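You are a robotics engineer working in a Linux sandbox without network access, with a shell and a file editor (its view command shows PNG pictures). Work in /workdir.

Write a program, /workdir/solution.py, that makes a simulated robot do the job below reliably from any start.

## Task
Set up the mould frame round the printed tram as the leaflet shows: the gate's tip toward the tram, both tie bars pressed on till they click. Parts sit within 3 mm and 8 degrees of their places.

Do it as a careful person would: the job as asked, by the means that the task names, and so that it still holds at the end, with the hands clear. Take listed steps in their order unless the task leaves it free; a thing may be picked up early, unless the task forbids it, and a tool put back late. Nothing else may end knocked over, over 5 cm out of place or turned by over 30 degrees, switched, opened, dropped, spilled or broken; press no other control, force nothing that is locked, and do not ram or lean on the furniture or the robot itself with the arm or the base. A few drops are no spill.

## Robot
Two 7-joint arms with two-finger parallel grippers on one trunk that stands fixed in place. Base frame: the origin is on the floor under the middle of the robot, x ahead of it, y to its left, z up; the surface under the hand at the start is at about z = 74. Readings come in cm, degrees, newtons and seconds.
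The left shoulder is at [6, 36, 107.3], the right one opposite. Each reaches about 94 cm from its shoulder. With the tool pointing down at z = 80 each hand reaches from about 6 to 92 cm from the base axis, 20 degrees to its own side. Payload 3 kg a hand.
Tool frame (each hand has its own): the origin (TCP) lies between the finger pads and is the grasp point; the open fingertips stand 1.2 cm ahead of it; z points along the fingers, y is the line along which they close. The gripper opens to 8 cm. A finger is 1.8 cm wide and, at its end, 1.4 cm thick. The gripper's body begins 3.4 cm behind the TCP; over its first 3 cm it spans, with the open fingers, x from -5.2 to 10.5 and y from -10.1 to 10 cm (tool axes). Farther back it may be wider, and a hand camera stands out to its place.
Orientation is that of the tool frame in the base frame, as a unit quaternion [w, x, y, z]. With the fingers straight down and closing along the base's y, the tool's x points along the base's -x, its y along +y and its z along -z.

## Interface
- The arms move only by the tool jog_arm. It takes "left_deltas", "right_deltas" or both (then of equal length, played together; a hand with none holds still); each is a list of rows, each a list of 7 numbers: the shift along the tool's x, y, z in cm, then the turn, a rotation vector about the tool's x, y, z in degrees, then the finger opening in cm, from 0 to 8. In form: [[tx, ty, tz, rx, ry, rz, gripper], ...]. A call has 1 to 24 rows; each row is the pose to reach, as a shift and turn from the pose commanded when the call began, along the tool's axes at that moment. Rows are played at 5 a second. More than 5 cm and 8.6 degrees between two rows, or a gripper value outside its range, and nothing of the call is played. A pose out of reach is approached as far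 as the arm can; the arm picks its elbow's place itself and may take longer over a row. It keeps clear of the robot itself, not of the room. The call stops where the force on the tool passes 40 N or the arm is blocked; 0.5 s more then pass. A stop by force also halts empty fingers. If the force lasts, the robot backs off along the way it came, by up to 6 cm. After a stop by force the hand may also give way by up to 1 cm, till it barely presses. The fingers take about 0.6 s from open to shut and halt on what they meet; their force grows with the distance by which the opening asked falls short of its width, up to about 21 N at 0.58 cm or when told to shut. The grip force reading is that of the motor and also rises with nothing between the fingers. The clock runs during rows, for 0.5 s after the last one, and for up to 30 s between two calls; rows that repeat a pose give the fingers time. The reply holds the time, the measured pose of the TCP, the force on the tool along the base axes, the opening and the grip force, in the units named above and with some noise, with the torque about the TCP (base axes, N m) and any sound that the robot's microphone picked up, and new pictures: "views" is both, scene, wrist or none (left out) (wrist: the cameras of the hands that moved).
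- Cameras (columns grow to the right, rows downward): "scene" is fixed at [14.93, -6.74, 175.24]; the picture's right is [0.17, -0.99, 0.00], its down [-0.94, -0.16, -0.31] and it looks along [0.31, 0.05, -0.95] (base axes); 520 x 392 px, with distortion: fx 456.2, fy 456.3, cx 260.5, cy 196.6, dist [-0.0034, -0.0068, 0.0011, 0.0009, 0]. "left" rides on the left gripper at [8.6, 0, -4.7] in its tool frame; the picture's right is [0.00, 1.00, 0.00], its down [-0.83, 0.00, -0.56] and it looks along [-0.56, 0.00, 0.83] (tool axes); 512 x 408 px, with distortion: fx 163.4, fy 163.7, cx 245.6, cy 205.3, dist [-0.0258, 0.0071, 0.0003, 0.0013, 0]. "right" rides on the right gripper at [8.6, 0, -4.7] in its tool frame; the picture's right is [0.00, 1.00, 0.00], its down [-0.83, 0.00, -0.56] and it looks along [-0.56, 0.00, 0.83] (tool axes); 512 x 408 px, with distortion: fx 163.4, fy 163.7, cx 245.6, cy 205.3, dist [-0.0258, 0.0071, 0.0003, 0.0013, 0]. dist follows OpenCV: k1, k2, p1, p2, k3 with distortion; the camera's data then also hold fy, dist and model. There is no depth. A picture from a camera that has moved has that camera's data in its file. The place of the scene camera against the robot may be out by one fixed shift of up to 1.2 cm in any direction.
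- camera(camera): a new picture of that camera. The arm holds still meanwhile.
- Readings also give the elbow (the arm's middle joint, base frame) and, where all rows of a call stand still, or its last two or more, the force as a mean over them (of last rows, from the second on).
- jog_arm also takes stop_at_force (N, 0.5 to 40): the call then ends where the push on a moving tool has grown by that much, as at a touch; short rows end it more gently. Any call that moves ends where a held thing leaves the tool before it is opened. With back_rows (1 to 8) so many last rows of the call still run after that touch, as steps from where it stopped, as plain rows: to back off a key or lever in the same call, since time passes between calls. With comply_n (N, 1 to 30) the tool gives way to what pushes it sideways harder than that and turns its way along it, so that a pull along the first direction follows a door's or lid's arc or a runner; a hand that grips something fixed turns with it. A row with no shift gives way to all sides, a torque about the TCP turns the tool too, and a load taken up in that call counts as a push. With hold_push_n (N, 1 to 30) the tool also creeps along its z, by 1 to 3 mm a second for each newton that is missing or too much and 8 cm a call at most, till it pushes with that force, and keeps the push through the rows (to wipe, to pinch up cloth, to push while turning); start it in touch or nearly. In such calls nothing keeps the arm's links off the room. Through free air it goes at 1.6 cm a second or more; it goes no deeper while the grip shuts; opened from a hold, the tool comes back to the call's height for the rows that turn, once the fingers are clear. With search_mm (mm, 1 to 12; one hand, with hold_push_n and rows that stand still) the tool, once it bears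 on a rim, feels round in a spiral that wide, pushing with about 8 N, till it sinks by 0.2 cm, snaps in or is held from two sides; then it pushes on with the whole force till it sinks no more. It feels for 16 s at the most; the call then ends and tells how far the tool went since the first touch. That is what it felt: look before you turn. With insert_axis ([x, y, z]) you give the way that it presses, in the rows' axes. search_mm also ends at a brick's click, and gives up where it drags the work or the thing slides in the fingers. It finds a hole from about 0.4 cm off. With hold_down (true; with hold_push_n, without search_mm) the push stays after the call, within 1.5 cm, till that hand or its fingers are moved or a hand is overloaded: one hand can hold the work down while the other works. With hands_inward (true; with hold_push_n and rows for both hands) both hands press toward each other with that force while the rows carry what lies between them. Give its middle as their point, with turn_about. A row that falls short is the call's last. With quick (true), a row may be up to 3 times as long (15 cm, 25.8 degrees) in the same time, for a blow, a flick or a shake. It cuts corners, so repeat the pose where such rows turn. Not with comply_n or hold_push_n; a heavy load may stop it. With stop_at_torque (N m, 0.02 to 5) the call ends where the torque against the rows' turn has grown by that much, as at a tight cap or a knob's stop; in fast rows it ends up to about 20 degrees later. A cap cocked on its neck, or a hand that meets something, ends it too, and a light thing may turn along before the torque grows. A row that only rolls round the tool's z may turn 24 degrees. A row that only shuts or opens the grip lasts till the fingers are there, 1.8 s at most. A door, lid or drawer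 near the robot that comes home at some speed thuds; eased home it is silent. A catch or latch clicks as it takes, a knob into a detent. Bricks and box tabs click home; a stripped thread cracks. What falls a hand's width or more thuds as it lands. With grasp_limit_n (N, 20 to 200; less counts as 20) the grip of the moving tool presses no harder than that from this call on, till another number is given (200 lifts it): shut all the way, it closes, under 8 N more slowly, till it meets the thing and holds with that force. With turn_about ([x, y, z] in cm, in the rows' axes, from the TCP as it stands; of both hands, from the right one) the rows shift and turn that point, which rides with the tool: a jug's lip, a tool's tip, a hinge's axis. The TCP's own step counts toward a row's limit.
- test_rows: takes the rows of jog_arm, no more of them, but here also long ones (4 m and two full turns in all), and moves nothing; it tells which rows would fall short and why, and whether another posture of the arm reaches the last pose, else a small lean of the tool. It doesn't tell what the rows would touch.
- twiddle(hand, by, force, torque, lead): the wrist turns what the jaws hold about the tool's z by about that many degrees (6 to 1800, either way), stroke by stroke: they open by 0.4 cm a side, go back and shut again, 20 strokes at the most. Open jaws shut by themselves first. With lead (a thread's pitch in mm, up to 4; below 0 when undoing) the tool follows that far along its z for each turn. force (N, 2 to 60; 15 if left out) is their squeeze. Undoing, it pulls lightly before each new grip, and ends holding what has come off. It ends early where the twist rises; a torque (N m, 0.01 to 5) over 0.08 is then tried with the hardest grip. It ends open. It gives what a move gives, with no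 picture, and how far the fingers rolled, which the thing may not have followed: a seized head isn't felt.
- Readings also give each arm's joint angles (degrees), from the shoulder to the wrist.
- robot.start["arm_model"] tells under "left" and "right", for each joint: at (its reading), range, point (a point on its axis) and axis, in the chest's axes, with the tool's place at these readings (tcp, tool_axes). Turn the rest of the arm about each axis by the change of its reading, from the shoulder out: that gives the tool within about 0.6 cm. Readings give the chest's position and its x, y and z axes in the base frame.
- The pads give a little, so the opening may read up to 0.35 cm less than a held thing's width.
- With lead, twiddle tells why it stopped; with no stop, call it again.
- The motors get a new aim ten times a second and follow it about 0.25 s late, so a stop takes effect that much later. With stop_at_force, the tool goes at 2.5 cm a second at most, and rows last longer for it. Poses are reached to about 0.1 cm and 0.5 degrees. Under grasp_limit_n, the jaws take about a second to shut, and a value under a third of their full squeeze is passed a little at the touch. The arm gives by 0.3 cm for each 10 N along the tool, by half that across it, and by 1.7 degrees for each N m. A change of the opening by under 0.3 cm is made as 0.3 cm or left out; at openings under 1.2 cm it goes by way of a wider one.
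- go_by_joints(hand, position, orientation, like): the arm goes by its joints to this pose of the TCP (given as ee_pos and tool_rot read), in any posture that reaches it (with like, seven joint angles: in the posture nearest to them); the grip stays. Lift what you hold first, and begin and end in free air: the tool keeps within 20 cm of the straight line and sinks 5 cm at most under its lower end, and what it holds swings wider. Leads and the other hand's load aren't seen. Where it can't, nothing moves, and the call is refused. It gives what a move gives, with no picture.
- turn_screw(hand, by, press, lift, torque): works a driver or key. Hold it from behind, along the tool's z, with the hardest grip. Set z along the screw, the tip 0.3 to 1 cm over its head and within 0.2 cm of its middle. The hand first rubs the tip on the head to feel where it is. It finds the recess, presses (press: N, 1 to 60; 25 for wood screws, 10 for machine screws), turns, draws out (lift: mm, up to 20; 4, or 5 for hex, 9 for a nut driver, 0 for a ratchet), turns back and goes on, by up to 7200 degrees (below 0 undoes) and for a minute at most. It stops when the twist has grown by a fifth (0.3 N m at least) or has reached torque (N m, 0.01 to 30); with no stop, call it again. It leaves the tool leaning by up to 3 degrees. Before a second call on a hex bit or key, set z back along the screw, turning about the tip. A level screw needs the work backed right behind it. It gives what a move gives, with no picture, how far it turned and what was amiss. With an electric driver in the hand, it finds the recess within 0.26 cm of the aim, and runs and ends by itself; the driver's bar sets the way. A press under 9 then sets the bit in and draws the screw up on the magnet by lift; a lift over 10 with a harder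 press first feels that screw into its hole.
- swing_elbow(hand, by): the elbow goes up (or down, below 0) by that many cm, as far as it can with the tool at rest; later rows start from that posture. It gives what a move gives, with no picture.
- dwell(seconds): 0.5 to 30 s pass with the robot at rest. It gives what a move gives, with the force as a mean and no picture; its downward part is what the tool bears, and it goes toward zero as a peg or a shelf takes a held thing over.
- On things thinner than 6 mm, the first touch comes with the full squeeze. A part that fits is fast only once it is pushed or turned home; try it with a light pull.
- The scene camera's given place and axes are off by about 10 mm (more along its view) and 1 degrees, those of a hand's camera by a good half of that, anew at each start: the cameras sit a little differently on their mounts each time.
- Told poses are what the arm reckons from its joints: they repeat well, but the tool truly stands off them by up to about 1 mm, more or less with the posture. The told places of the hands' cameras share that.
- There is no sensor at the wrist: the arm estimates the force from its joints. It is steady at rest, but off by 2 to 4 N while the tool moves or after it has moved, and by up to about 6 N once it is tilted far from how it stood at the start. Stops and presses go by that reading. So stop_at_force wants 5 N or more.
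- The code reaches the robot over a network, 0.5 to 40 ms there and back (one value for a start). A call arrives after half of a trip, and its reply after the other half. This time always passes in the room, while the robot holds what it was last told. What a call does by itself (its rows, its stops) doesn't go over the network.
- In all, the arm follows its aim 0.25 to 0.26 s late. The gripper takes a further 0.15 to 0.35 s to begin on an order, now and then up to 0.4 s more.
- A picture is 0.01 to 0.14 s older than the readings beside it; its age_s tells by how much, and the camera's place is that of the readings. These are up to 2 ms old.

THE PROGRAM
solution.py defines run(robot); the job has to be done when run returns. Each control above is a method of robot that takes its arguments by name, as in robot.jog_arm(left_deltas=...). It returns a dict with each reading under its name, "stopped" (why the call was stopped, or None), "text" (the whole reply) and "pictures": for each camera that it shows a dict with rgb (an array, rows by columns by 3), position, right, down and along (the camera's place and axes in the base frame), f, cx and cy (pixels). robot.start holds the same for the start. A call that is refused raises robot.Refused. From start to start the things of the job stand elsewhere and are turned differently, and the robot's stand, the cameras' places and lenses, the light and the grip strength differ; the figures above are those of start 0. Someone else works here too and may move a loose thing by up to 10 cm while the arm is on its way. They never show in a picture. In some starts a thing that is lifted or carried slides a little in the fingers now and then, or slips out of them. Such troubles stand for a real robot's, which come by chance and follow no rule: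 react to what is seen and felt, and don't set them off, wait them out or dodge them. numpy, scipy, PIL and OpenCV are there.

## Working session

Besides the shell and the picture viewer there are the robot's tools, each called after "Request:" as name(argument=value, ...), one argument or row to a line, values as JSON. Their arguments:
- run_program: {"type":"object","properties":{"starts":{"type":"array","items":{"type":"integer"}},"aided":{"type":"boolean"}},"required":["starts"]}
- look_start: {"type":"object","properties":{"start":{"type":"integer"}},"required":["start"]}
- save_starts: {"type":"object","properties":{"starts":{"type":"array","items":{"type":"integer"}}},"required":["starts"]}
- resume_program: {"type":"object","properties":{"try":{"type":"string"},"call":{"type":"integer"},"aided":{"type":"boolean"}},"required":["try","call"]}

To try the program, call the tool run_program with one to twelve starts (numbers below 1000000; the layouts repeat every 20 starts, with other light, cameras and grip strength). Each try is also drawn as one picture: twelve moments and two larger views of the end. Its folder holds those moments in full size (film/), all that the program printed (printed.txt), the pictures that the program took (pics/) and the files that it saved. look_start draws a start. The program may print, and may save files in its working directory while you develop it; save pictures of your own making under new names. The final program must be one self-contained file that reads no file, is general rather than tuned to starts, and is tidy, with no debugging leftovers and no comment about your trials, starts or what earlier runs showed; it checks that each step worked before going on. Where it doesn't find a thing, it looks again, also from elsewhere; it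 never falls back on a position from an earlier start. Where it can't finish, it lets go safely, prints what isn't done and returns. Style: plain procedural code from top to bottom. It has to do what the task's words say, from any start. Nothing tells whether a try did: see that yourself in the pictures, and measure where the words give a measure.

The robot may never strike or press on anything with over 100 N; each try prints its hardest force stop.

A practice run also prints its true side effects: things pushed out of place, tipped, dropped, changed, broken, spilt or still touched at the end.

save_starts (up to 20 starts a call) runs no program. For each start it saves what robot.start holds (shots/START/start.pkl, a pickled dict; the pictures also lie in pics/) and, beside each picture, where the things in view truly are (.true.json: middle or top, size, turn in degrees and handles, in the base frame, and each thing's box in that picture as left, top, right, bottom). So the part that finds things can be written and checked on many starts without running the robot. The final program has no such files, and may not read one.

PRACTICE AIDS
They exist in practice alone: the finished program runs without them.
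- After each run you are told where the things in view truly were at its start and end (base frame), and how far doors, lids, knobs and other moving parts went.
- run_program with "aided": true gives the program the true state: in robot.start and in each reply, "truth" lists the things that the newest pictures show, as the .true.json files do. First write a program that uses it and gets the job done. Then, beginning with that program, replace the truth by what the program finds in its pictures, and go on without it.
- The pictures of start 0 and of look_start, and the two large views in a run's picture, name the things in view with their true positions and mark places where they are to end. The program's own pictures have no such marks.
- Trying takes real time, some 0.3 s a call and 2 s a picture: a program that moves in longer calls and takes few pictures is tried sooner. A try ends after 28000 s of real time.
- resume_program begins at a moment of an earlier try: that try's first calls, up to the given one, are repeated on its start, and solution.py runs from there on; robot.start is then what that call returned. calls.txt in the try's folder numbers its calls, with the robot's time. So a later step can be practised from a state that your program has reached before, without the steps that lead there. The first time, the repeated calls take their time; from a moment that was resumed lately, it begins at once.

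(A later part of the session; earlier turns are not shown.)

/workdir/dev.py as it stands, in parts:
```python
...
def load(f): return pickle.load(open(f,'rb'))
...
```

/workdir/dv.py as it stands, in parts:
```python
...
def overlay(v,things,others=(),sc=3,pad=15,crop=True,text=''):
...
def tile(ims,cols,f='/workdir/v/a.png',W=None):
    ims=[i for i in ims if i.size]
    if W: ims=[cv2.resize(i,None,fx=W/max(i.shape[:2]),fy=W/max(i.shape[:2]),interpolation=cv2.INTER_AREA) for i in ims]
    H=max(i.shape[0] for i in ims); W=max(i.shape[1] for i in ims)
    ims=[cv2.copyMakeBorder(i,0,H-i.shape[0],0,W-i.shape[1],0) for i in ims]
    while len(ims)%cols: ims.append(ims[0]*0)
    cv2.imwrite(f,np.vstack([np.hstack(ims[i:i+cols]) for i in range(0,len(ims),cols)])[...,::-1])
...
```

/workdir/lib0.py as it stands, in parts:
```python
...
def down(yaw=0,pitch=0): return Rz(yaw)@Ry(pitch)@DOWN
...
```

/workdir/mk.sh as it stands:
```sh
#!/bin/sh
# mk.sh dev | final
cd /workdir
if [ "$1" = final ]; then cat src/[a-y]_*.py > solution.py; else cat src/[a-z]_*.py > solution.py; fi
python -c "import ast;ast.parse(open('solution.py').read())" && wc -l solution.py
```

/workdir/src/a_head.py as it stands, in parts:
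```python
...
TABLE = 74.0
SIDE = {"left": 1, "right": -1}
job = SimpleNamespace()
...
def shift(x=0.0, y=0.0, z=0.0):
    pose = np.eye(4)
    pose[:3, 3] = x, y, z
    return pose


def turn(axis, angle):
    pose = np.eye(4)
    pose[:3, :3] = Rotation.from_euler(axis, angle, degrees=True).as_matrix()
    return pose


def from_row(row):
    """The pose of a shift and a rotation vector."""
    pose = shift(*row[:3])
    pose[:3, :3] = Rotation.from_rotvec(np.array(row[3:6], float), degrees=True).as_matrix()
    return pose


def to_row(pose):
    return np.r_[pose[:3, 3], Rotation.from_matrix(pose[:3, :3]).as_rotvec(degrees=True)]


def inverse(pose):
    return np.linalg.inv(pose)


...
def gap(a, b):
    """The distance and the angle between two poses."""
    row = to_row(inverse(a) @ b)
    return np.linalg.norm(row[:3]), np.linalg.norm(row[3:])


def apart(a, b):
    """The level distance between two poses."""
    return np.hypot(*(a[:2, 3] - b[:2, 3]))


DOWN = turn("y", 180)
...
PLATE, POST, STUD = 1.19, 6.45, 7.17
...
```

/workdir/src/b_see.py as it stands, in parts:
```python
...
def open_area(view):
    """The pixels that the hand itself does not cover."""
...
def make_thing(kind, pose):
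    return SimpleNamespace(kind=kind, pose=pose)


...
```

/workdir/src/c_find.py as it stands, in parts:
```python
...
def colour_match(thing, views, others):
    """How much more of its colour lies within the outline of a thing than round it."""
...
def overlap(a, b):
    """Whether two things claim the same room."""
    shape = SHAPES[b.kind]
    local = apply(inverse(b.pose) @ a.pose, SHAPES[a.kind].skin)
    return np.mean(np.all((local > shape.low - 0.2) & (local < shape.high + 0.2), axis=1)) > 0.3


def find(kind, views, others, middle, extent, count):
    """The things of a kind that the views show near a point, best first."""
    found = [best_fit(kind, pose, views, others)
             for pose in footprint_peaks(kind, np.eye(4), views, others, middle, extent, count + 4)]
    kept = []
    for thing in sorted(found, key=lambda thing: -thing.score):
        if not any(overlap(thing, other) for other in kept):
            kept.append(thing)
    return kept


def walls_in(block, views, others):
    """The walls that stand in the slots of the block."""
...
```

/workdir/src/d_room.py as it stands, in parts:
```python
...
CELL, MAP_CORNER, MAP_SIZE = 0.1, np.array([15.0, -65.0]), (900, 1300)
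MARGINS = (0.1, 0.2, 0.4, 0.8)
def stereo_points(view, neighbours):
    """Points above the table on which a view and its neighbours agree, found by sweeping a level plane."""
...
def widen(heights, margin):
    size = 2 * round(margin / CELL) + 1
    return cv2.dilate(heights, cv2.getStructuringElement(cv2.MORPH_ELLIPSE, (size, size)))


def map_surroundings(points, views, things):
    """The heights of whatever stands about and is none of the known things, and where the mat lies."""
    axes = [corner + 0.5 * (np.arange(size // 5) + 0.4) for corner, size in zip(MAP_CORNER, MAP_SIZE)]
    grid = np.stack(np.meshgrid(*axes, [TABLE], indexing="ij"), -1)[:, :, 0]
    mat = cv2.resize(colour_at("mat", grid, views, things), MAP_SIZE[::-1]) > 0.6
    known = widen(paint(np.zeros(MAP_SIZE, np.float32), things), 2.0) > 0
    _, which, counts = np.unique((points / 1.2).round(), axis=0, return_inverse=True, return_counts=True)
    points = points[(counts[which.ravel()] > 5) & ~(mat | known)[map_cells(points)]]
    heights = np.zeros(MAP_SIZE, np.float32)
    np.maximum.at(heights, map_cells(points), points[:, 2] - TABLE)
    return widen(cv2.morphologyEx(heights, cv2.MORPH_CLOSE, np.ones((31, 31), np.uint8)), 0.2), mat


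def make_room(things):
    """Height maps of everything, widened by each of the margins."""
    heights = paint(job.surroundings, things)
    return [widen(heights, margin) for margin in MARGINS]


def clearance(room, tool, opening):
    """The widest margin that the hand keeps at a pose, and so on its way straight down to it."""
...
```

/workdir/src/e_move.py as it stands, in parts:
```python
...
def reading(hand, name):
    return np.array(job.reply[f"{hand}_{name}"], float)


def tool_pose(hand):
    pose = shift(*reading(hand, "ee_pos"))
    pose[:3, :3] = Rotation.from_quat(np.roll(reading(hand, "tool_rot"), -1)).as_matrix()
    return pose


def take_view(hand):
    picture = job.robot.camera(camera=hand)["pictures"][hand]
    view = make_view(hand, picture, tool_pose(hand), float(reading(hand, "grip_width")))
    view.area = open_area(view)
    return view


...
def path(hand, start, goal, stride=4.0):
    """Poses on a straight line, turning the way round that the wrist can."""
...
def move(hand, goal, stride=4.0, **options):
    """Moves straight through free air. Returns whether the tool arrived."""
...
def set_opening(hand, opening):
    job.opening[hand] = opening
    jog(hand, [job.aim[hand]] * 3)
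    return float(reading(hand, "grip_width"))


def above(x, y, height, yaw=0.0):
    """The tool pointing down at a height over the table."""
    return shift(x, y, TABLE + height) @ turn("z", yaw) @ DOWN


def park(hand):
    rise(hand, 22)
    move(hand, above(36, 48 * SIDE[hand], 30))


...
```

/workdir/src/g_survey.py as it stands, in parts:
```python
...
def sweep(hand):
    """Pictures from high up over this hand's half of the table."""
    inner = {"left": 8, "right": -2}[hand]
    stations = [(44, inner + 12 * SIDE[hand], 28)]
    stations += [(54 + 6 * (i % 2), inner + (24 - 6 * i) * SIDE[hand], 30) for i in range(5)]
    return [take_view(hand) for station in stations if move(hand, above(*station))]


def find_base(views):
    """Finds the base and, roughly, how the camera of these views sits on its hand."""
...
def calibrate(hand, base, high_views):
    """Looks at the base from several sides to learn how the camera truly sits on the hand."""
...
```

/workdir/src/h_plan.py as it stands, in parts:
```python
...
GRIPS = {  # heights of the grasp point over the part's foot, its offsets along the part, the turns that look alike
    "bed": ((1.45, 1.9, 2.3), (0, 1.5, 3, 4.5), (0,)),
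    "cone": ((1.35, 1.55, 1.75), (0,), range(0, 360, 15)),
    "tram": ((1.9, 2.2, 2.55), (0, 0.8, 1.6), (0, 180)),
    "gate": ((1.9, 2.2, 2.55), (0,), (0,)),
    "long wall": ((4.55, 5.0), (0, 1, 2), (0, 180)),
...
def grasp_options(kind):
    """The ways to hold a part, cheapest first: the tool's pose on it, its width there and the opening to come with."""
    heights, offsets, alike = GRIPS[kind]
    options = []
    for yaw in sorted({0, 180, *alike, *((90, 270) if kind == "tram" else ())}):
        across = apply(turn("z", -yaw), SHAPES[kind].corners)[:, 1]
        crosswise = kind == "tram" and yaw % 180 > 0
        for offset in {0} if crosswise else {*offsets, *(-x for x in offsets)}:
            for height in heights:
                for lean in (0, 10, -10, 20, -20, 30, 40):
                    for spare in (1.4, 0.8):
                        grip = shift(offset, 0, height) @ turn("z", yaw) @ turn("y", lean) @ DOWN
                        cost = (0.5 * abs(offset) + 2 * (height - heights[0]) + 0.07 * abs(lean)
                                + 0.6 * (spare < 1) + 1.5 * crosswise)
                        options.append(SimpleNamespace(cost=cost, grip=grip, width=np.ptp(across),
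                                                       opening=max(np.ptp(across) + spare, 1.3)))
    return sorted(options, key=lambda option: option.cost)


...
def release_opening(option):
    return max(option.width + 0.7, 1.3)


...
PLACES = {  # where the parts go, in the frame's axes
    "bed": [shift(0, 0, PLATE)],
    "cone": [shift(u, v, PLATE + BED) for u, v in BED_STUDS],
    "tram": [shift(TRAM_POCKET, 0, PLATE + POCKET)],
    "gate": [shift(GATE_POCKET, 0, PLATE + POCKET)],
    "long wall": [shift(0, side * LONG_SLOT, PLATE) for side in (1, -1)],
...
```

View /workdir/v/a.png

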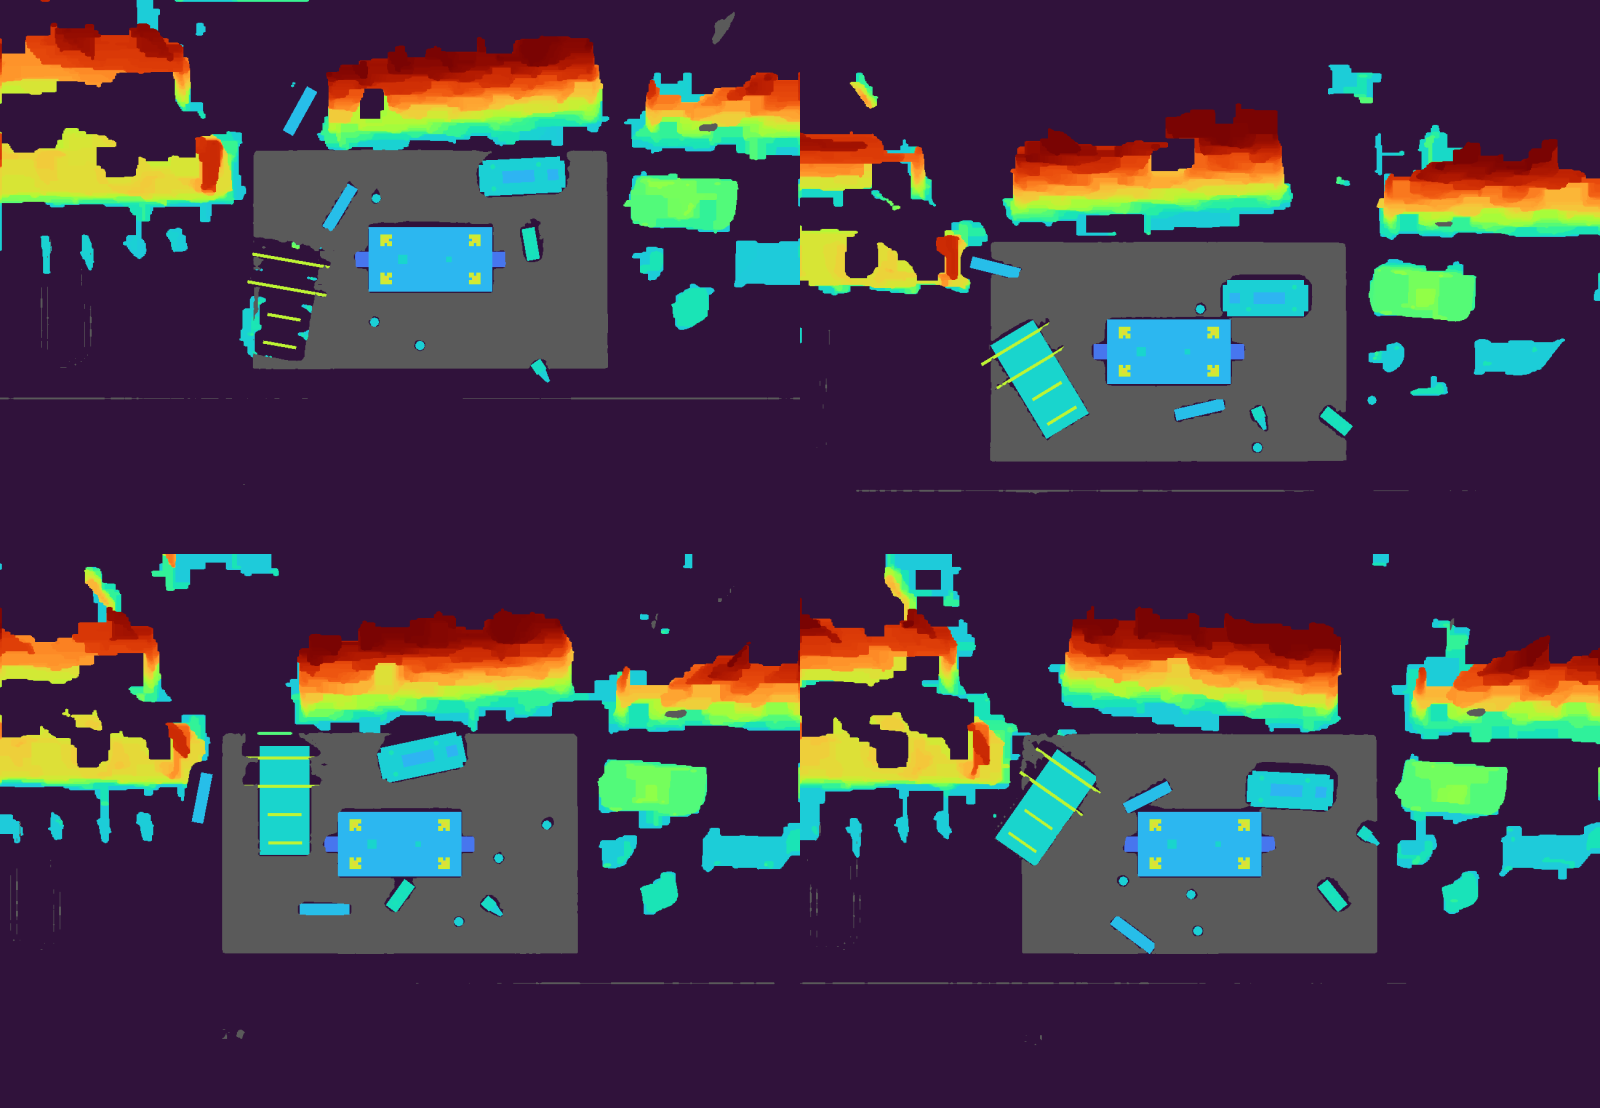

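```bash
cd /workdir/src && python - <<'EOF'
s=open('d_room.py').read()
s=s.replace('''    return widen(cv2.morphologyEx(heights, cv2.MORPH_CLOSE, np.ones((31, 31), np.uint8)), 0.2), mat
''','''    heights = cv2.morphologyEx(heights, cv2.MORPH_CLOSE, np.ones((31, 31), np.uint8))
    return np.maximum(widen(heights, 0.2), widen(heights * (heights > 9), 0.8)), mat
''')
open('d_room.py','w').write(s)

s=open('c_find.py').read()
s=s.replace('''        if not any(overlap(thing, other) for other in kept):
            kept.append(thing)
    return kept
''','''        if thing.score > 0.25 and not any(overlap(thing, other) for other in kept + others):
            kept.append(thing)
    return kept[:count]
''')
open('c_find.py','w').write(s)

s=open('h_plan.py').read()
s=s.replace('''"cone": ((1.35, 1.55, 1.75), (0,), range(0, 360, 15)),''','''"cone": ((1.35, 1.55, 1.75), (0, 0.45), range(0, 360, 15)),''')
s=s.replace('''                        grip = shift(offset, 0, height) @ turn("z", yaw) @ turn("y", lean) @ DOWN
''','''                        grip = turn("z", yaw) @ shift(offset, 0, height) @ turn("y", lean) @ DOWN
''')
s=s.replace('''cost = (0.5 * abs(offset) + 2''','''cost = (2 * abs(offset) / max(*offsets, 0.1) + 2''')
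open('h_plan.py','w').write(s)

s=open('e_move.py').read()
a=s.index('def park(hand)')
s=s[:a]+'''def travel(hand, goal, lowest=12):
    """Goes to a pose over everything that stands in the way: up, across and straight down."""
    other = next(name for name in SIDE if name != hand)
    if gap(job.aim[other], parking(other))[0] > 1 and gap(goal, parking(hand))[0] > 1:
        travel(other, parking(other), 24)
    room = make_room(job.things)
    for height in (lowest, 16, 20, 25, 30):
        ends = [shift(z=max(TABLE + max(height, lowest) - pose[2, 3], 0)) @ pose for pose in (job.aim[hand], goal)]
        if all(clearance(room, pose, job.opening[hand]) == MARGINS[-1] for pose in path(hand, *ends, 1.5)):
            break
    return all(gap(job.aim[hand], pose)[0] + gap(job.aim[hand], pose)[1] < 0.05 or move(hand, pose)
               for pose in (*ends, goal))


def parking(hand):
    return above(36, 48 * SIDE[hand], 30)


def lower(hand, goal, force=8):
    """Moves slowly toward a pose till the tool gets there or meets something. Returns how far short it is."""
    jog(hand, path(hand, job.aim[hand], goal, 0.5) + [goal], stop_at_force=force)
    return gap(goal, tool_pose(hand))[0]


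'''
open('e_move.py','w').write(s)

s=open('g_survey.py').read()
s=s.replace('''    return [take_view(hand) for station in stations if move(hand, above(*station))]''','''    return [take_view(hand) for station in stations if travel(hand, above(*station), 28)]''')
s+='''def find_rack(views, others, middle, extent):
    """The slotted block and the walls in it."""
    racks = [[block, *walls_in(block, views, others)] for block in find("block", views, others, middle, extent, 6)]
    return max(racks, key=lambda rack: sum(thing.score for thing in rack), default=[])


def survey():
    """Learns where the base, the parts and the obstacles are. Returns whether the base was found."""
    views, points = [], []
    for hand in ("right", "left"):
        high = sweep(hand)
        base = find_base(high)
        if base is None or calibrate(hand, base, high) < 0.5:
            return False
        job.base[hand] = base.pose
        views += high
        points += [stereo_points(high[i], [high[i - 1], high[i + 1]]) for i in range(2, len(high) - 1)]
    job.things = [base]
    job.things += find_rack(views, job.things, (58, 0), 42)
    for kind in ("bed", "tram", "gate", "cone", "tie bar"):
        job.things += find(kind, views, job.things, (58, 0), 42, len(PLACES[kind]))
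    job.surroundings, job.mat = map_surroundings(np.vstack(points), views, job.things)
    return True


'''
open('g_survey.py','w').write(s)

s=open('b_see.py').read()
s=s.replace("return SimpleNamespace(kind=kind, pose=pose)","return SimpleNamespace(kind=kind, pose=pose, place=None)")
open('b_see.py','w').write(s)
EOF
cat > k_pick.py <<'EOF'
# ---------------------------------------------------------------- picking up

def besides(part):
    return [thing for thing in job.things if thing is not part]


def goals_for(kind, hand, places):
    return [job.base[hand] @ place @ turn("z", angle) for place in places for angle in GRIPS[kind][2]]


def refit(part, views, slack=1.0):
    """Sharpens the pose of a resting part. Returns whether it is still about where it was."""
    trial = make_thing(part.kind, part.pose)
    free = 0 if part.kind == "cone" else 1
    trial.pose, _ = fit(trial, views, besides(part), np.r_[0.5, 0.5, 0.1, 0.3, 0.3, 5 * free] * slack, (6, 4, 3))
    trial.pose, support = fit(trial, views, besides(part), (0.2, 0.2, 0.1, 0.5, 0.5, 2 * free), (2, 1.5, 1.5))
    if support * colour_match(trial, views[-1:], [thing for thing in besides(part) if thing.kind != "block"]) < 0.15:
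        return False
    part.pose = trial.pose
    return True


def pick(part, plan):
    """Comes down on a part, looking all the way, and grips it. Returns its pose in the hand, or None."""
    hand, views = plan.hand, []
    job.opening[hand] = plan.opening
    if not travel(hand, shift(z=9) @ part.pose @ plan.grip):
        return None
    for height in (3, 0, None):
        views.append(take_view(hand))
        before = part.pose
        if not refit(part, views) or apart(before, part.pose) > (0.6 if height == 3 else 0.25):
            return None
        goal = upright(part.pose) @ plan.grip
        if height == 3 and not move(hand, shift(z=3) @ goal) or height == 0 and lower(hand, goal) > 0.2:
            return None
    width = set_opening(hand, 0)
    if abs(width - plan.width + 0.1) > 0.3:
        return None
    view = take_view(hand)
    held = inverse(view.tool) @ part.pose
    error = to_row(held @ plan.grip)
    part.pose = view.tool @ from_row(error * [1, 0, 1, 0, 1, 0]) @ inverse(plan.grip)
    part.pose, _ = fit(part, [view], besides(part), (0.02, 0.04, 0.01, 0.2, 0.2, 0.4), (2, 1.5, 1.5), view.tool)
    return inverse(view.tool) @ part.pose


def upright(pose):
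    return shift(*pose[:3, 3]) @ turn("z", np.degrees(np.arctan2(pose[1, 0], pose[0, 0])))


# ---------------------------------------------------------------- putting in

ENTRY = {"bed": STUD - PLATE, "cone": 0.6, "tram": 0.5, "gate": 0.5, "long wall": STUD - PLATE,
         "short wall": STUD - PLATE, "tie bar": STUD - POST}


def sight(hand, part, held):
    """Looks at the part in the hand and at the base under it."""
    view = take_view(hand)
    part.pose = view.tool @ held
    fit(part, [view], besides(part), (0.2, 0.05, 0.3, 0.3, 4, 0.5), (4, 3, 2, 1.5), view.tool)
    base = make_thing("base", job.base[hand])
    base.pose, _ = fit(base, [view], job.things[1:], (0.15, 0.15, 0.1, 0.2, 0.2, 0.3), (4, 3, 2, 1.5))
    for bed in job.things:
        if bed.kind == "bed" and bed.place is not None:
            bed.pose = base.pose @ bed.place
            fit(bed, [view], [base] + besides(bed)[1:], (0.1, 0.1, 0.05, 0.1, 0.1, 0.3), (3, 2, 1.5))
    return base.pose


def put_in(part, plan, held):
    hand, kind = plan.hand, part.kind
    place = inverse(job.base[hand]) @ plan.goal
    base = job.base[hand]
    job.things.remove(part)
    move(hand, shift(z=3) @ job.aim[hand], 1.0)
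    travel(hand, shift(z=max(ENTRY[kind] + 1.5, 5)) @ base @ place @ inverse(held), 14)
    job.things.append(part)
    base = sight(hand, part, held)
    move(hand, shift(z=ENTRY[kind] + 0.5) @ base @ place @ inverse(held), 2.0)
    base = sight(hand, part, held)
    goal = base @ place @ inverse(held)
    if "wall" in kind:
        lower(hand, shift(z=POST - PLATE - 0.2) @ goal)
        for along in (0.15, -0.15, 0):
            jog(hand, [shift(z=POST - PLATE - 0.2) @ goal @ shift(along)] * 2)
    short = lower(hand, shift(z=-0.1) @ goal)
    if kind == "tie bar":
        jog(hand, [job.aim[hand]] * 12, hold_push_n=25)
    base = sight(hand, part, held)
    set_opening(hand, release_opening(plan))
    part.pose, part.place = base @ place, place
    move(hand, shift(z=7) @ tool_pose(hand), 2.0)
    view = take_view(hand)
    fit(part, [view], besides(part), (0.2, 0.2, 0.2, 2, 2, 2), (4, 3, 2, 1.5))


EOF
cat > y_run.py <<'EOF'
def run(robot):
    job.robot, job.reply = robot, robot.start
    job.aim = {hand: tool_pose(hand) for hand in SIDE}
    job.opening = {hand: 8.0 for hand in SIDE}
    job.mount = {hand: np.eye(4) for hand in SIDE}
    job.base, job.things, job.surroundings = {}, [], np.zeros(MAP_SIZE, np.float32)
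    survey()
    for kind, places in PLACES.items():
        for place in places:
            for attempt in range(3):
                loose = [thing for thing in job.things if thing.kind == kind and thing.place is None]
                plans = [(plan_grasp(part, goals_for(kind, "right", [place]), make_room(besides(part))), part) for part in loose]
                plan, part = min([p for p in plans if p[0]], key=lambda p: p[0].cost)
                plan.goal = job.base[plan.hand] @ inverse(job.base["right"]) @ plan.goal
                held = pick(part, plan)
                if held is not None:
                    put_in(part, plan, held)
                    break
                set_opening(plan.hand, plan.opening)
                move(plan.hand, shift(z=TABLE + 22 - job.aim[plan.hand][2, 3]) @ job.aim[plan.hand])
                found = find(kind, [take_view(plan.hand)], besides(part), part.pose[:2, 3], 14, 1)
                if found:
                    part.pose = found[0].pose
    for hand in SIDE:
        travel(hand, parking(hand), 24)
EOF
cat > z_dev.py <<'EOF'


# ======== development hooks (not part of the final program)
import pickle as _pk, time as _tm, sys as _sys, re as _re
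np.set_printoptions(suppress=True, linewidth=200, precision=2)
_n = [0]; _calls = [0]; _fits = []
_logf = open('log.txt', 'w')
def _log(*a):
    f = _sys._getframe(2); names = []
    while f and len(names) < 2:
        if f.f_code.co_name[0] not in '<_' and f.f_code.co_name not in ('fit', 'jog'): names.append(f.f_code.co_name)
        f = f.f_back
    print('#%d' % _calls[0], '<'.join(names), *a, file=_logf, flush=True)
def _show(T): return '(%.2f %.2f %.2f|%.1f t%.1f)' % (*T[:3, 3], np.degrees(np.arctan2(T[1, 0], T[0, 0])), np.degrees(np.arccos(min(1, abs(T[2, 2])))))
_make_view = make_view
def make_view(hand, picture, tool, opening):
    v = _make_view(hand, picture, tool, opening)
    v.n = _n[0]; _n[0] += 1
    p = {k: x for k, x in picture.items() if k != 'rgb'}
    p['png'] = cv2.imencode('.png', picture['rgb'])[1]
    _pk.dump((hand, p, tool, opening, [(t.kind, t.pose, t.place) for t in job.things]), open('view%03d.pkl' % v.n, 'wb'))
    return v
_fit = fit
def fit(thing, views, others, spread, reaches, frame=None, *a, **k):
    T, s = _fit(thing, views, others, spread, reaches, frame, *a, **k)
    if _sys._getframe(1).f_code.co_name not in ('best_fit', 'walls_in', 'find_base'):
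        F = shift(*thing.pose[:3, 3]) if frame is None else frame
        _fits.append((thing.kind, thing.pose, T, [v.n for v in views], [(t.kind, t.pose) for t in others], spread, reaches, frame))
        _log('fit%d' % (len(_fits) - 1), thing.kind, 'v%d' % views[-1].n, _show(T), 'd' if frame is None else 'dF', to_row(inverse(F) @ T @ inverse(thing.pose) @ F), 's%.2f' % s)
    return T, s
_jog = jog
def jog(hand, poses, **o):
    r = _jog(hand, poses, **o)
    t = job.reply['text']; snd = _re.findall(r'(?im)^.*(?:sound|heard|click|thud).*$', t)
    if o or r or snd or _sys._getframe(1).f_code.co_name != 'move':
        _log('jog', hand[0], o or '', _show(tool_pose(hand)), 'miss', tool_pose(hand)[:3, 3] - poses[-1][:3, 3], 'F', reading(hand, 'wrist_force'), 'w%.2f' % reading(hand, 'grip_width'), r or '', snd or '')
    return r
_plan = plan_grasp
def plan_grasp(part, *a, **k):
    p = _plan(part, *a, **k)
    if _sys._getframe(1).f_code.co_name != 'plan_slide':
        _log('PLAN', part.kind, _show(part.pose), p and '%s cost %.1f grip %s open %.1f %s' % (p.hand, p.cost, _show(p.grip), p.opening, 'RELAY' if p.goal is None else ''))
    return p
class _Robot:
    def __init__(s, r): s.r = r; s.start = r.start; s.Refused = r.Refused
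    def __getattr__(s, name):
        def call(**k):
            _calls[0] += 1
            r = getattr(s.r, name)(**k)
            print('#%d' % _calls[0], name, r.get('text'), file=_raw, flush=True)
            if r.get('truth'): _truth[_n[0]] = r['truth']
            return r
        return call
_raw = open('raw.txt', 'w'); _truth = {}
_run = run
def run(robot):
    try:
        _run(_Robot(robot))
    finally:
        _pk.dump({k: x for k, x in vars(job).items() if k in ('mount', 'base')}, open('job.pkl', 'wb'))
        _pk.dump((_fits, _truth), open('fits.pkl', 'wb'))
        np.savez_compressed('maps.npz', s=job.surroundings, m=getattr(job, 'mat', 0))
EOF
cd /workdir && ./mk.sh dev
```

```text
1043 solution.py
```

Request:
run_program(
  starts=[5,12],
  aided=true,
)

```text
start 5: the program crashed; ended at 153 s after 115 calls; force stops 0; side effects: mould key1 is still touched; picture: runs/011_start5/film.png
truly, at the start (base frame, cm): parting bed middle [55.2, -15.8, 75.1], turned -76.0 degrees; printed tram middle [35.3, -28.1, 75.1], turned 42.0 degrees; pouring gate middle [38.7, 5.8, 74.9], turned 137.0 degrees; locating cone middle [35.5, -22.5, 74.8], turned -78.0 degrees; locating cone middle [34.1, -17.9, 74.8], turned -119.0 degrees; locating cone middle [41.0, -7.6, 74.8], turned 15.0 degrees; long mould wall middle [54.1, 26.0, 77.3], turned -101.0 degrees; long mould wall middle [49.5, 26.8, 77.3], turned -101.0 degrees; short mould wall middle [45.0, 27.7, 77.3], turned -101.0 degrees; short mould wall middle [40.5, 28.6, 77.3], turned -101.0 degrees; tie bar middle [39.2, 14.1, 74.6], turned 29.0 degrees; tie bar middle [62.5, 33.8, 74.6], turned -109.0 degrees; slotted block middle [47.3, 27.3, 74.9], turned -101.0 degrees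; green plug middle [55.2, 45.7, 74.7], turned -90.0 degrees; filter housing middle [61.8, -36.5, 76.0], turned -95.0 degrees; dust filter middle [51.8, -30.5, 75.0], turned 90.0 degrees
truly, at the end (base frame, cm): parting bed middle [52.8, 5.0, 76.3], turned -90.0 degrees; printed tram middle [35.3, -28.1, 75.1], turned 42.0 degrees; pouring gate middle [38.7, 5.8, 74.9], turned 137.0 degrees; locating cone middle [35.5, -22.5, 74.8], turned -78.0 degrees; locating cone middle [34.1, -17.9, 74.9], turned -119.0 degrees; locating cone middle [50.9, 9.7, 77.6], turned 34.0 degrees; long mould wall middle [54.1, 26.0, 77.3], turned -101.0 degrees; long mould wall middle [49.5, 26.8, 77.3], turned -101.0 degrees; short mould wall middle [45.0, 27.7, 77.3], turned -101.0 degrees; tie bar middle [39.2, 14.1, 74.6], turned 29.0 degrees; dust filter middle [51.8, -30.5, 75.0], turned 90.0 degrees; filter fan middle [44.8, -37.0, 75.0], turned -78.0 degrees; filter housing middle [61.8, -36.5, 76.0], turned -95.0 degrees; green plug middle [55.2, 45.7, 74.7], turned -90.0 degrees; slotted block middle [47.3, 27.3, 74.9], turned -101.0 degrees; filter chassis middle [51.8, -52.0, 75.0], turned -90.0 degrees
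Traceback (most recent call last):
  File "solution.py", line 1039, in run
    _run(_Robot(robot))
    ~~~~^^^^^^^^^^^^^^^
  File "solution.py", line 973, in run
    put_in(part, plan, held)
    ~~~~~~^^^^^^^^^^^^^^^^^^
  File "solution.py", line 934, in put_in
    job.things.remove(part)
    ~~~~~~~~~~~~~~~~~^^^^^^
ValueError: The truth value of an array with more than one element is ambiguous. Use a.any() or a.all()

start 12: the program crashed; ended at 63 s after 54 calls; force stops 0; side effects: none; picture: runs/011_start12/film.png
truly, at the start (base frame, cm): parting bed middle [59.8, -2.4, 75.1], turned -66.0 degrees; printed tram middle [36.4, 0.8, 75.1], turned 167.0 degrees; pouring gate middle [37.6, -19.4, 74.9], turned 22.0 degrees; locating cone middle [38.4, 11.3, 74.8], turned 81.0 degrees; locating cone middle [60.8, -20.3, 74.8], turned 159.0 degrees; locating cone middle [47.9, -23.2, 74.8], turned -125.0 degrees; long mould wall middle [47.3, 26.0, 77.3], turned -78.0 degrees; long mould wall middle [42.8, 25.0, 77.3], turned -78.0 degrees; short mould wall middle [38.3, 24.0, 77.3], turned -78.0 degrees; short mould wall middle [33.8, 23.0, 77.3], turned -78.0 degrees; tie bar middle [63.1, 30.8, 74.6], turned 94.0 degrees; tie bar middle [39.1, -8.1, 74.6], turned 106.0 degrees; green plug middle [50.2, 45.7, 74.7], turned -90.0 degrees; green plug middle [50.2, 52.3, 74.7], turned -90.0 degrees; green lead middle [38.6, 49.0, 74.3]; yellow plug middle [50.1, 60.7, 74.7], turned -90.0 degrees
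truly, at the end (base frame, cm): parting bed middle [59.8, -2.4, 75.1], turned -66.0 degrees; printed tram middle [36.4, 0.8, 75.1], turned 167.0 degrees; pouring gate middle [37.6, -19.4, 74.9], turned 22.0 degrees; locating cone middle [38.4, 11.3, 74.8], turned 81.0 degrees; locating cone middle [60.8, -20.3, 74.8], turned 159.0 degrees; locating cone middle [47.9, -23.2, 74.8], turned -125.0 degrees; long mould wall middle [47.3, 26.0, 77.3], turned -78.0 degrees; long mould wall middle [42.8, 25.0, 77.3], turned -78.0 degrees; short mould wall middle [38.3, 24.0, 77.3], turned -78.0 degrees; short mould wall middle [33.8, 23.0, 77.3], turned -78.0 degrees; tie bar middle [63.1, 30.8, 74.6], turned 94.0 degrees; tie bar middle [39.1, -8.1, 74.6], turned 106.0 degrees; slotted block middle [40.5, 24.5, 74.9], turned -78.0 degrees; filter fan middle [39.8, -37.0, 75.0], turned -78.0 degrees; filter chassis middle [46.8, -52.0, 75.0], turned -90.0 degrees; mould leaflet middle [77.1, 5.0, 87.3], turned -90.0 degrees
Traceback (most recent call last):
  File "solution.py", line 1039, in run
    _run(_Robot(robot))
    ~~~~^^^^^^^^^^^^^^^
  File "solution.py", line 969, in run
    plan, part = min([p for p in plans if p[0]], key=lambda p: p[0].cost)
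                 ~~~^^^^^^^^^^^^^^^^^^^^^^^^^^^^^^^^^^^^^^^^^^^^^^^^^^^^^
ValueError: min() iterable argument is empty
```

```bash
cd /workdir/runs; ls | tail -3; head -c 14000 011_start5/log.txt
```

```text
010_start4
011_start12
011_start5
#26 calibrate<survey fit0 base v4 (52.81 4.99 74.00|-89.9 t0.0) d [ 0.02  0.26 -0.   -0.   -0.    0.08] s0.78
#26 calibrate<survey fit1 base v4 (52.81 5.00 74.00|-89.9 t0.0) d [-0.    0.   -0.   -0.   -0.    0.01] s0.82
#54 calibrate<survey fit2 base v16 (52.76 5.08 74.00|-90.0 t0.0) d [-0.45 -0.02 -0.   -0.    0.   -0.07] s0.80
#54 calibrate<survey fit3 base v16 (52.76 5.08 74.00|-90.0 t0.0) d [-0.  0. -0. -0.  0. -0.] s0.85
#54 run<run PLAN bed (55.25 -15.84 74.00|-76.2 t0.1) right cost 0.2 grip (0.00 0.00 1.45|-0.0 t0.0) open 7.1 
#61 refit<pick fit4 bed v24 (55.21 -15.90 74.03|-76.3 t0.1) d [-0.03 -0.07  0.03  0.06 -0.01 -0.09] s0.82
#61 refit<pick fit5 bed v24 (55.21 -15.90 74.03|-76.3 t0.1) d [ 0.   -0.   -0.   -0.02 -0.   -0.01] s0.85
#63 refit<pick fit6 bed v25 (55.22 -15.89 74.01|-76.2 t0.1) d [ 0.01  0.01 -0.02  0.12 -0.11  0.06] s0.84
#63 refit<pick fit7 bed v25 (55.23 -15.89 74.01|-76.3 t0.2) d [ 0.   -0.    0.    0.02 -0.15 -0.02] s0.86
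#64 lower<pick jog r {'stop_at_force': 8} (55.27 -15.84 75.46|-76.2 t0.2) miss [0.04 0.05 0.  ] F [-0.1 -0.3  1.5] w7.10  
#65 refit<pick fit8 bed v26 (55.23 -15.89 74.03|-76.2 t0.2) d [-0.   -0.    0.02  0.04  0.05  0.03] s0.80
#65 refit<pick fit9 bed v26 (55.23 -15.90 74.03|-76.2 t0.2) d [ 0.   -0.   -0.   -0.04 -0.03 -0.01] s0.83
#66 set_opening<pick jog r  (55.27 -15.84 75.46|-76.1 t0.2) miss [0.04 0.05 0.  ] F [ 0.6 -1.   1.1] w5.67  
#67 pick<run fit10 bed v27 (55.27 -15.88 74.03|-76.2 t0.1) dF [-0.    0.01 -0.    0.01 -0.02  0.09] s0.82
#72 sight<put_in fit11 bed v28 (52.83 4.98 82.67|-90.0 t0.2) dF [-0.02  0.   -0.01 -0.    0.02 -0.04] s0.83
#72 sight<put_in fit12 base v28 (52.78 4.98 73.98|-89.9 t0.1) d [-0.03 -0.02 -0.02 -0.09  0.01  0.06] s0.85
#74 sight<put_in fit13 bed v29 (52.82 5.02 81.63|-90.0 t0.3) dF [-0.02 -0.02  0.    0.07  0.05 -0.02] s0.83
#74 sight<put_in fit14 base v29 (52.78 4.99 73.97|-89.9 t0.1) d [-0.03 -0.01 -0.03 -0.14  0.    0.02] s0.76
#75 lower<put_in jog r {'stop_at_force': 8} (52.82 5.07 77.15|-89.9 t0.2) miss [0.03 0.03 0.67] F [ 1.2 -0.5  0. ] w5.67 stopped in row 15 (right hand): the force on the tool changed by as much as was asked; the commanded pose now lies on the row's line, as far along as the tool got 
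#76 sight<put_in fit15 bed v30 (52.82 5.00 75.72|-89.9 t0.2) dF [ 0.02 -0.    0.01  0.05  0.04 -0.08] s0.83
#76 sight<put_in fit16 base v30 (52.78 4.96 73.99|-90.0 t0.0) d [-0.03 -0.04 -0.01  0.02  0.02 -0.04] s0.82
#77 set_opening<put_in jog r  (52.80 5.07 77.24|-89.9 t0.3) miss [-0.02  0.    0.09] F [0.7 0.4 0.2] w6.38  
#79 put_in<run fit17 bed v31 (52.78 5.00 75.23|-89.7 t0.1) d [-0.01  0.04  0.05  0.09 -0.04  0.23] s0.83
#79 run<run PLAN cone (40.93 -7.60 73.96|-3.6 t0.1) left cost 0.2 grip (0.00 0.00 1.35|90.0 t0.0) open 2.8 
#79 run<run PLAN cone (35.51 -22.50 73.99|1.4 t0.1) right cost 0.2 grip (0.00 0.00 1.35|-105.0 t0.0) open 2.8 
#79 run<run PLAN cone (34.08 -17.98 73.98|-8.3 t0.0) right cost 0.2 grip (0.00 0.00 1.35|-90.0 t0.0) open 2.8 
#85 refit<pick fit18 cone v32 (40.97 -7.66 73.94|-3.6 t0.1) d [ 0.04 -0.07 -0.02 -0.02 -0.02  0.  ] s1.00
#85 refit<pick fit19 cone v32 (40.97 -7.67 73.93|-3.6 t0.1) d [ 0.   -0.01 -0.01 -0.04 -0.03  0.  ] s1.00
#87 refit<pick fit20 cone v33 (40.96 -7.64 74.03|-3.6 t0.1) d [-0.01  0.03  0.1  -0.03 -0.   -0.  ] s1.00
#87 refit<pick fit21 cone v33 (40.96 -7.61 74.06|-3.6 t0.2) d [ 0.    0.02  0.02 -0.07 -0.   -0.  ] s1.00
#88 lower<pick jog l {'stop_at_force': 8} (40.98 -7.63 75.46|86.5 t0.1) miss [ 0.02 -0.02  0.05] F [ 0.6 -2.  -0.8] w2.79  
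#89 refit<pick fit22 cone v34 (40.97 -7.58 74.12|-3.6 t0.2) d [ 0.01  0.04  0.06 -0.05 -0.   -0.  ] s0.93
#89 refit<pick fit23 cone v34 (40.97 -7.57 74.12|-3.6 t0.3) d [-0.    0.01  0.   -0.07 -0.01 -0.  ] s0.92
#90 set_opening<pick jog l  (40.98 -7.64 75.46|86.5 t0.1) miss [ 0.02 -0.03  0.05] F [ 0.6 -2.  -0.8] w1.24  
#91 pick<run fit24 cone v35 (40.95 -7.57 74.12|-3.5 t0.3) dF [-0.   -0.03 -0.   -0.    0.   -0.  ] s0.68
#96 sight<put_in fit25 cone v36 (50.94 9.65 81.81|15.0 t0.2) dF [-0.09 -0.03  0.06 -0.01 -0.16  0.  ] s0.85
#96 sight<put_in fit26 base v36 (52.75 5.07 74.05|-90.1 t0.1) d [-0.01 -0.02  0.05 -0.    0.11 -0.06] s0.85
#96 sight<put_in fit27 bed v36 (52.76 5.07 75.25|-90.0 t0.1) d [ 0.    0.01  0.   -0.01 -0.01  0.08] s0.80
#98 sight<put_in fit28 cone v37 (50.93 9.76 78.04|15.0 t0.9) dF [-0.02 -0.01 -0.02 -0.01  0.83 -0.  ] s0.65
#98 sight<put_in fit29 base v37 (52.74 5.05 74.09|-90.0 t0.2) d [-0.02 -0.04  0.09 -0.    0.15 -0.05] s0.89
#98 sight<put_in fit30 bed v37 (52.76 5.07 75.27|-89.9 t0.1) d [ 0.02  0.02 -0.01 -0.01 -0.01  0.15] s0.88
#99 lower<put_in jog l {'stop_at_force': 8} (51.01 9.71 78.22|105.0 t0.3) miss [0.01 0.02 0.05] F [-0.1 -1.1  0.7] w1.24  
#100 sight<put_in fit31 cone v38 (50.97 9.77 76.88|15.0 t0.1) dF [-0. -0.  0.  0. -0. -0.] s0.00
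#100 sight<put_in fit32 base v38 (52.76 5.04 74.10|-90.0 t0.1) d [ 0.   -0.04  0.1   0.03  0.1  -0.06] s0.88
#100 sight<put_in fit33 bed v38 (52.77 5.04 75.29|-89.9 t0.1) d [ 0.   -0.01 -0.   -0.03 -0.01  0.14] s0.75
#101 set_opening<put_in jog l  (51.01 9.72 78.22|105.0 t0.3) miss [0.01 0.03 0.05] F [ 0.  -1.2 -0.9] w2.04  
#103 put_in<run fit34 cone v39 (50.89 9.78 76.90|14.9 t0.3) d [-0.07  0.03 -0.05 -0.12  0.24 -0.01] s0.84
#103 run<run PLAN cone (35.51 -22.50 73.99|1.4 t0.1) right cost 0.6 grip (0.00 0.00 1.55|-105.0 t0.0) open 2.8 
#103 run<run PLAN cone (34.08 -17.98 73.98|-8.3 t0.0) right cost 0.6 grip (0.00 0.00 1.55|-90.0 t0.0) open 2.8 
#109 refit<pick fit35 cone v40 (34.15 -17.88 73.93|-8.3 t0.1) d [ 0.07  0.09 -0.05 -0.   -0.03 -0.  ] s0.98
#109 refit<pick fit36 cone v40 (34.16 -17.86 73.90|-8.3 t0.1) d [ 0.01  0.02 -0.03  0.   -0.04 -0.  ] s0.98
#111 refit<pick fit37 cone v41 (34.15 -17.85 73.90|-8.3 t0.1) d [-0.01  0.01 -0.    0.01 -0.01 -0.  ] s0.92
#111 refit<pick fit38 cone v41 (34.15 -17.84 73.89|-8.3 t0.1) d [ 0.    0.01 -0.    0.01 -0.01 -0.  ] s0.93
#112 lower<pick jog r {'stop_at_force': 8} (34.14 -17.84 75.42|-98.0 t0.0) miss [-0.01  0.   -0.02] F [ 0.9 -1.   1.9] w2.77  
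#113 refit<pick fit39 cone v42 (34.14 -17.91 73.99|-8.3 t0.2) d [-0.01 -0.07  0.1   0.01 -0.05 -0.  ] s0.92
#113 refit<pick fit40 cone v42 (34.14 -17.91 74.00|-8.3 t0.2) d [ 0.    0.    0.    0.01 -0.07 -0.  ] s0.92
#114 set_opening<pick jog r  (34.14 -17.84 75.42|-98.5 t0.0) miss [-0.01  0.   -0.02] F [ 0.6 -0.4  0.7] w1.26  
#115 pick<run fit41 cone v43 (34.13 -17.90 74.00|-8.5 t0.1) dF [-0.  0. -0. -0.  0.  0.] s0.87
```

```bash
cd /workdir; cat runs/011_start12/log.txt; grep -A14 "^#75 " runs/011_start5/raw.txt | cut -c1-300; cat >> dv.py <<'EOF'
def loadview(d,n):
    hand,p,tool,op,things=pickle.load(open(f'{d}/view{n:03d}.pkl','rb'))
    p['rgb']=cv2.imdecode(p['png'],1); v=make_view(hand,p,tool,op); v.area=open_area(v); v.n=n
    v.things=[make_thing(k,T) for k,T,_ in things] if isinstance(things,list) else []; return v
def rundir(d):
    d=d if '/' in d else '/workdir/runs/'+d
    for k,x in pickle.load(open(d+'/job.pkl','rb')).items(): setattr(job,k,x)
    return d
EOF
cat > sf.py <<'EOF'
"""sf.py run cols width fit numbers (or vN for whole views): overlays of logged fits"""
from dv import *
d=rundir(sys.argv[1]); F,_=pickle.load(open(d+'/fits.pkl','rb')); ims=[]
for a in sys.argv[4:]:
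    if a[0]=='v': v=loadview(d,int(a[1:])); ims.append(overlay(v,v.things,crop=False,sc=2,text=a)); continue
    if a[0]=='p': v=loadview(d,int(a[1:])); ims.append(overlay(v,[],crop=False,sc=2,text=a)); continue
    if a[0]=='c': v=loadview(d,int(a[1:])); ims.append(overlay(v,[],crop=False,sc=4)[600:1400,580:1380]); continue
    allv=a[-1]=='+'; k,T0,T,vs,oth,*_=F[int(a.rstrip('+'))]
    for n in (vs if allv else vs[-1:]):
        ims.append(overlay(loadview(d,n),[make_thing(k,T)],[make_thing(*o) for o in oth],sc=8 if k in('cone','gate') else 4,text=f'{a} v{n}'))
tile(ims,int(sys.argv[2]),W=int(sys.argv[3]))
EOF
python sf.py 011_start5 5 380 23+ 24 25 28 34 40+ 41 p29 p30 p37 p38
```

```text
#27 calibrate<survey fit0 base v4 (47.84 5.00 74.00|-90.0 t0.0) d [ 0.61  0.25  0.    0.   -0.    0.04] s0.72
#27 calibrate<survey fit1 base v4 (47.84 5.00 74.00|-90.0 t0.0) d [-0.    0.    0.    0.    0.    0.03] s0.76
#54 calibrate<survey fit2 base v16 (47.83 5.11 74.00|-90.0 t0.0) d [-0.25  0.25  0.    0.   -0.   -0.1 ] s0.77
#54 calibrate<survey fit3 base v16 (47.83 5.11 74.00|-90.0 t0.0) d [-0.  0.  0.  0.  0.  0.] s0.83
#54 run<run PLAN bed (59.91 -2.39 73.98|-65.9 t0.3) None
#75 jog_arm time: 106.5
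left_ee_pos: [35.98, 48.0, 103.95]
left_tool_rot: [0.0, -0.001, 1.0, -0.002]
left_wrist_force: [-0.6, -1.8, -3.0]
left_wrist_torque: [0.33, -0.19, -0.11]
left_grip_width: 8.0
left_grasp_force: 0.0
left_joint angles: [-68.5, -53.5, 43.4, 157.5, 35.9, 71.1, -52.3]
left_elbow: [3.29, 13.6, 130.89]
right_ee_pos: [52.82, 5.07, 77.15]
right_tool_rot: [-0.001, 0.708, -0.707, 0.001]
right_wrist_force: [1.2, -0.5, 0.0]
right_wrist_torque: [-0.19, 0.04, 0.11]
right_grip_width: 5.67
right_grasp_force: 43.2
```

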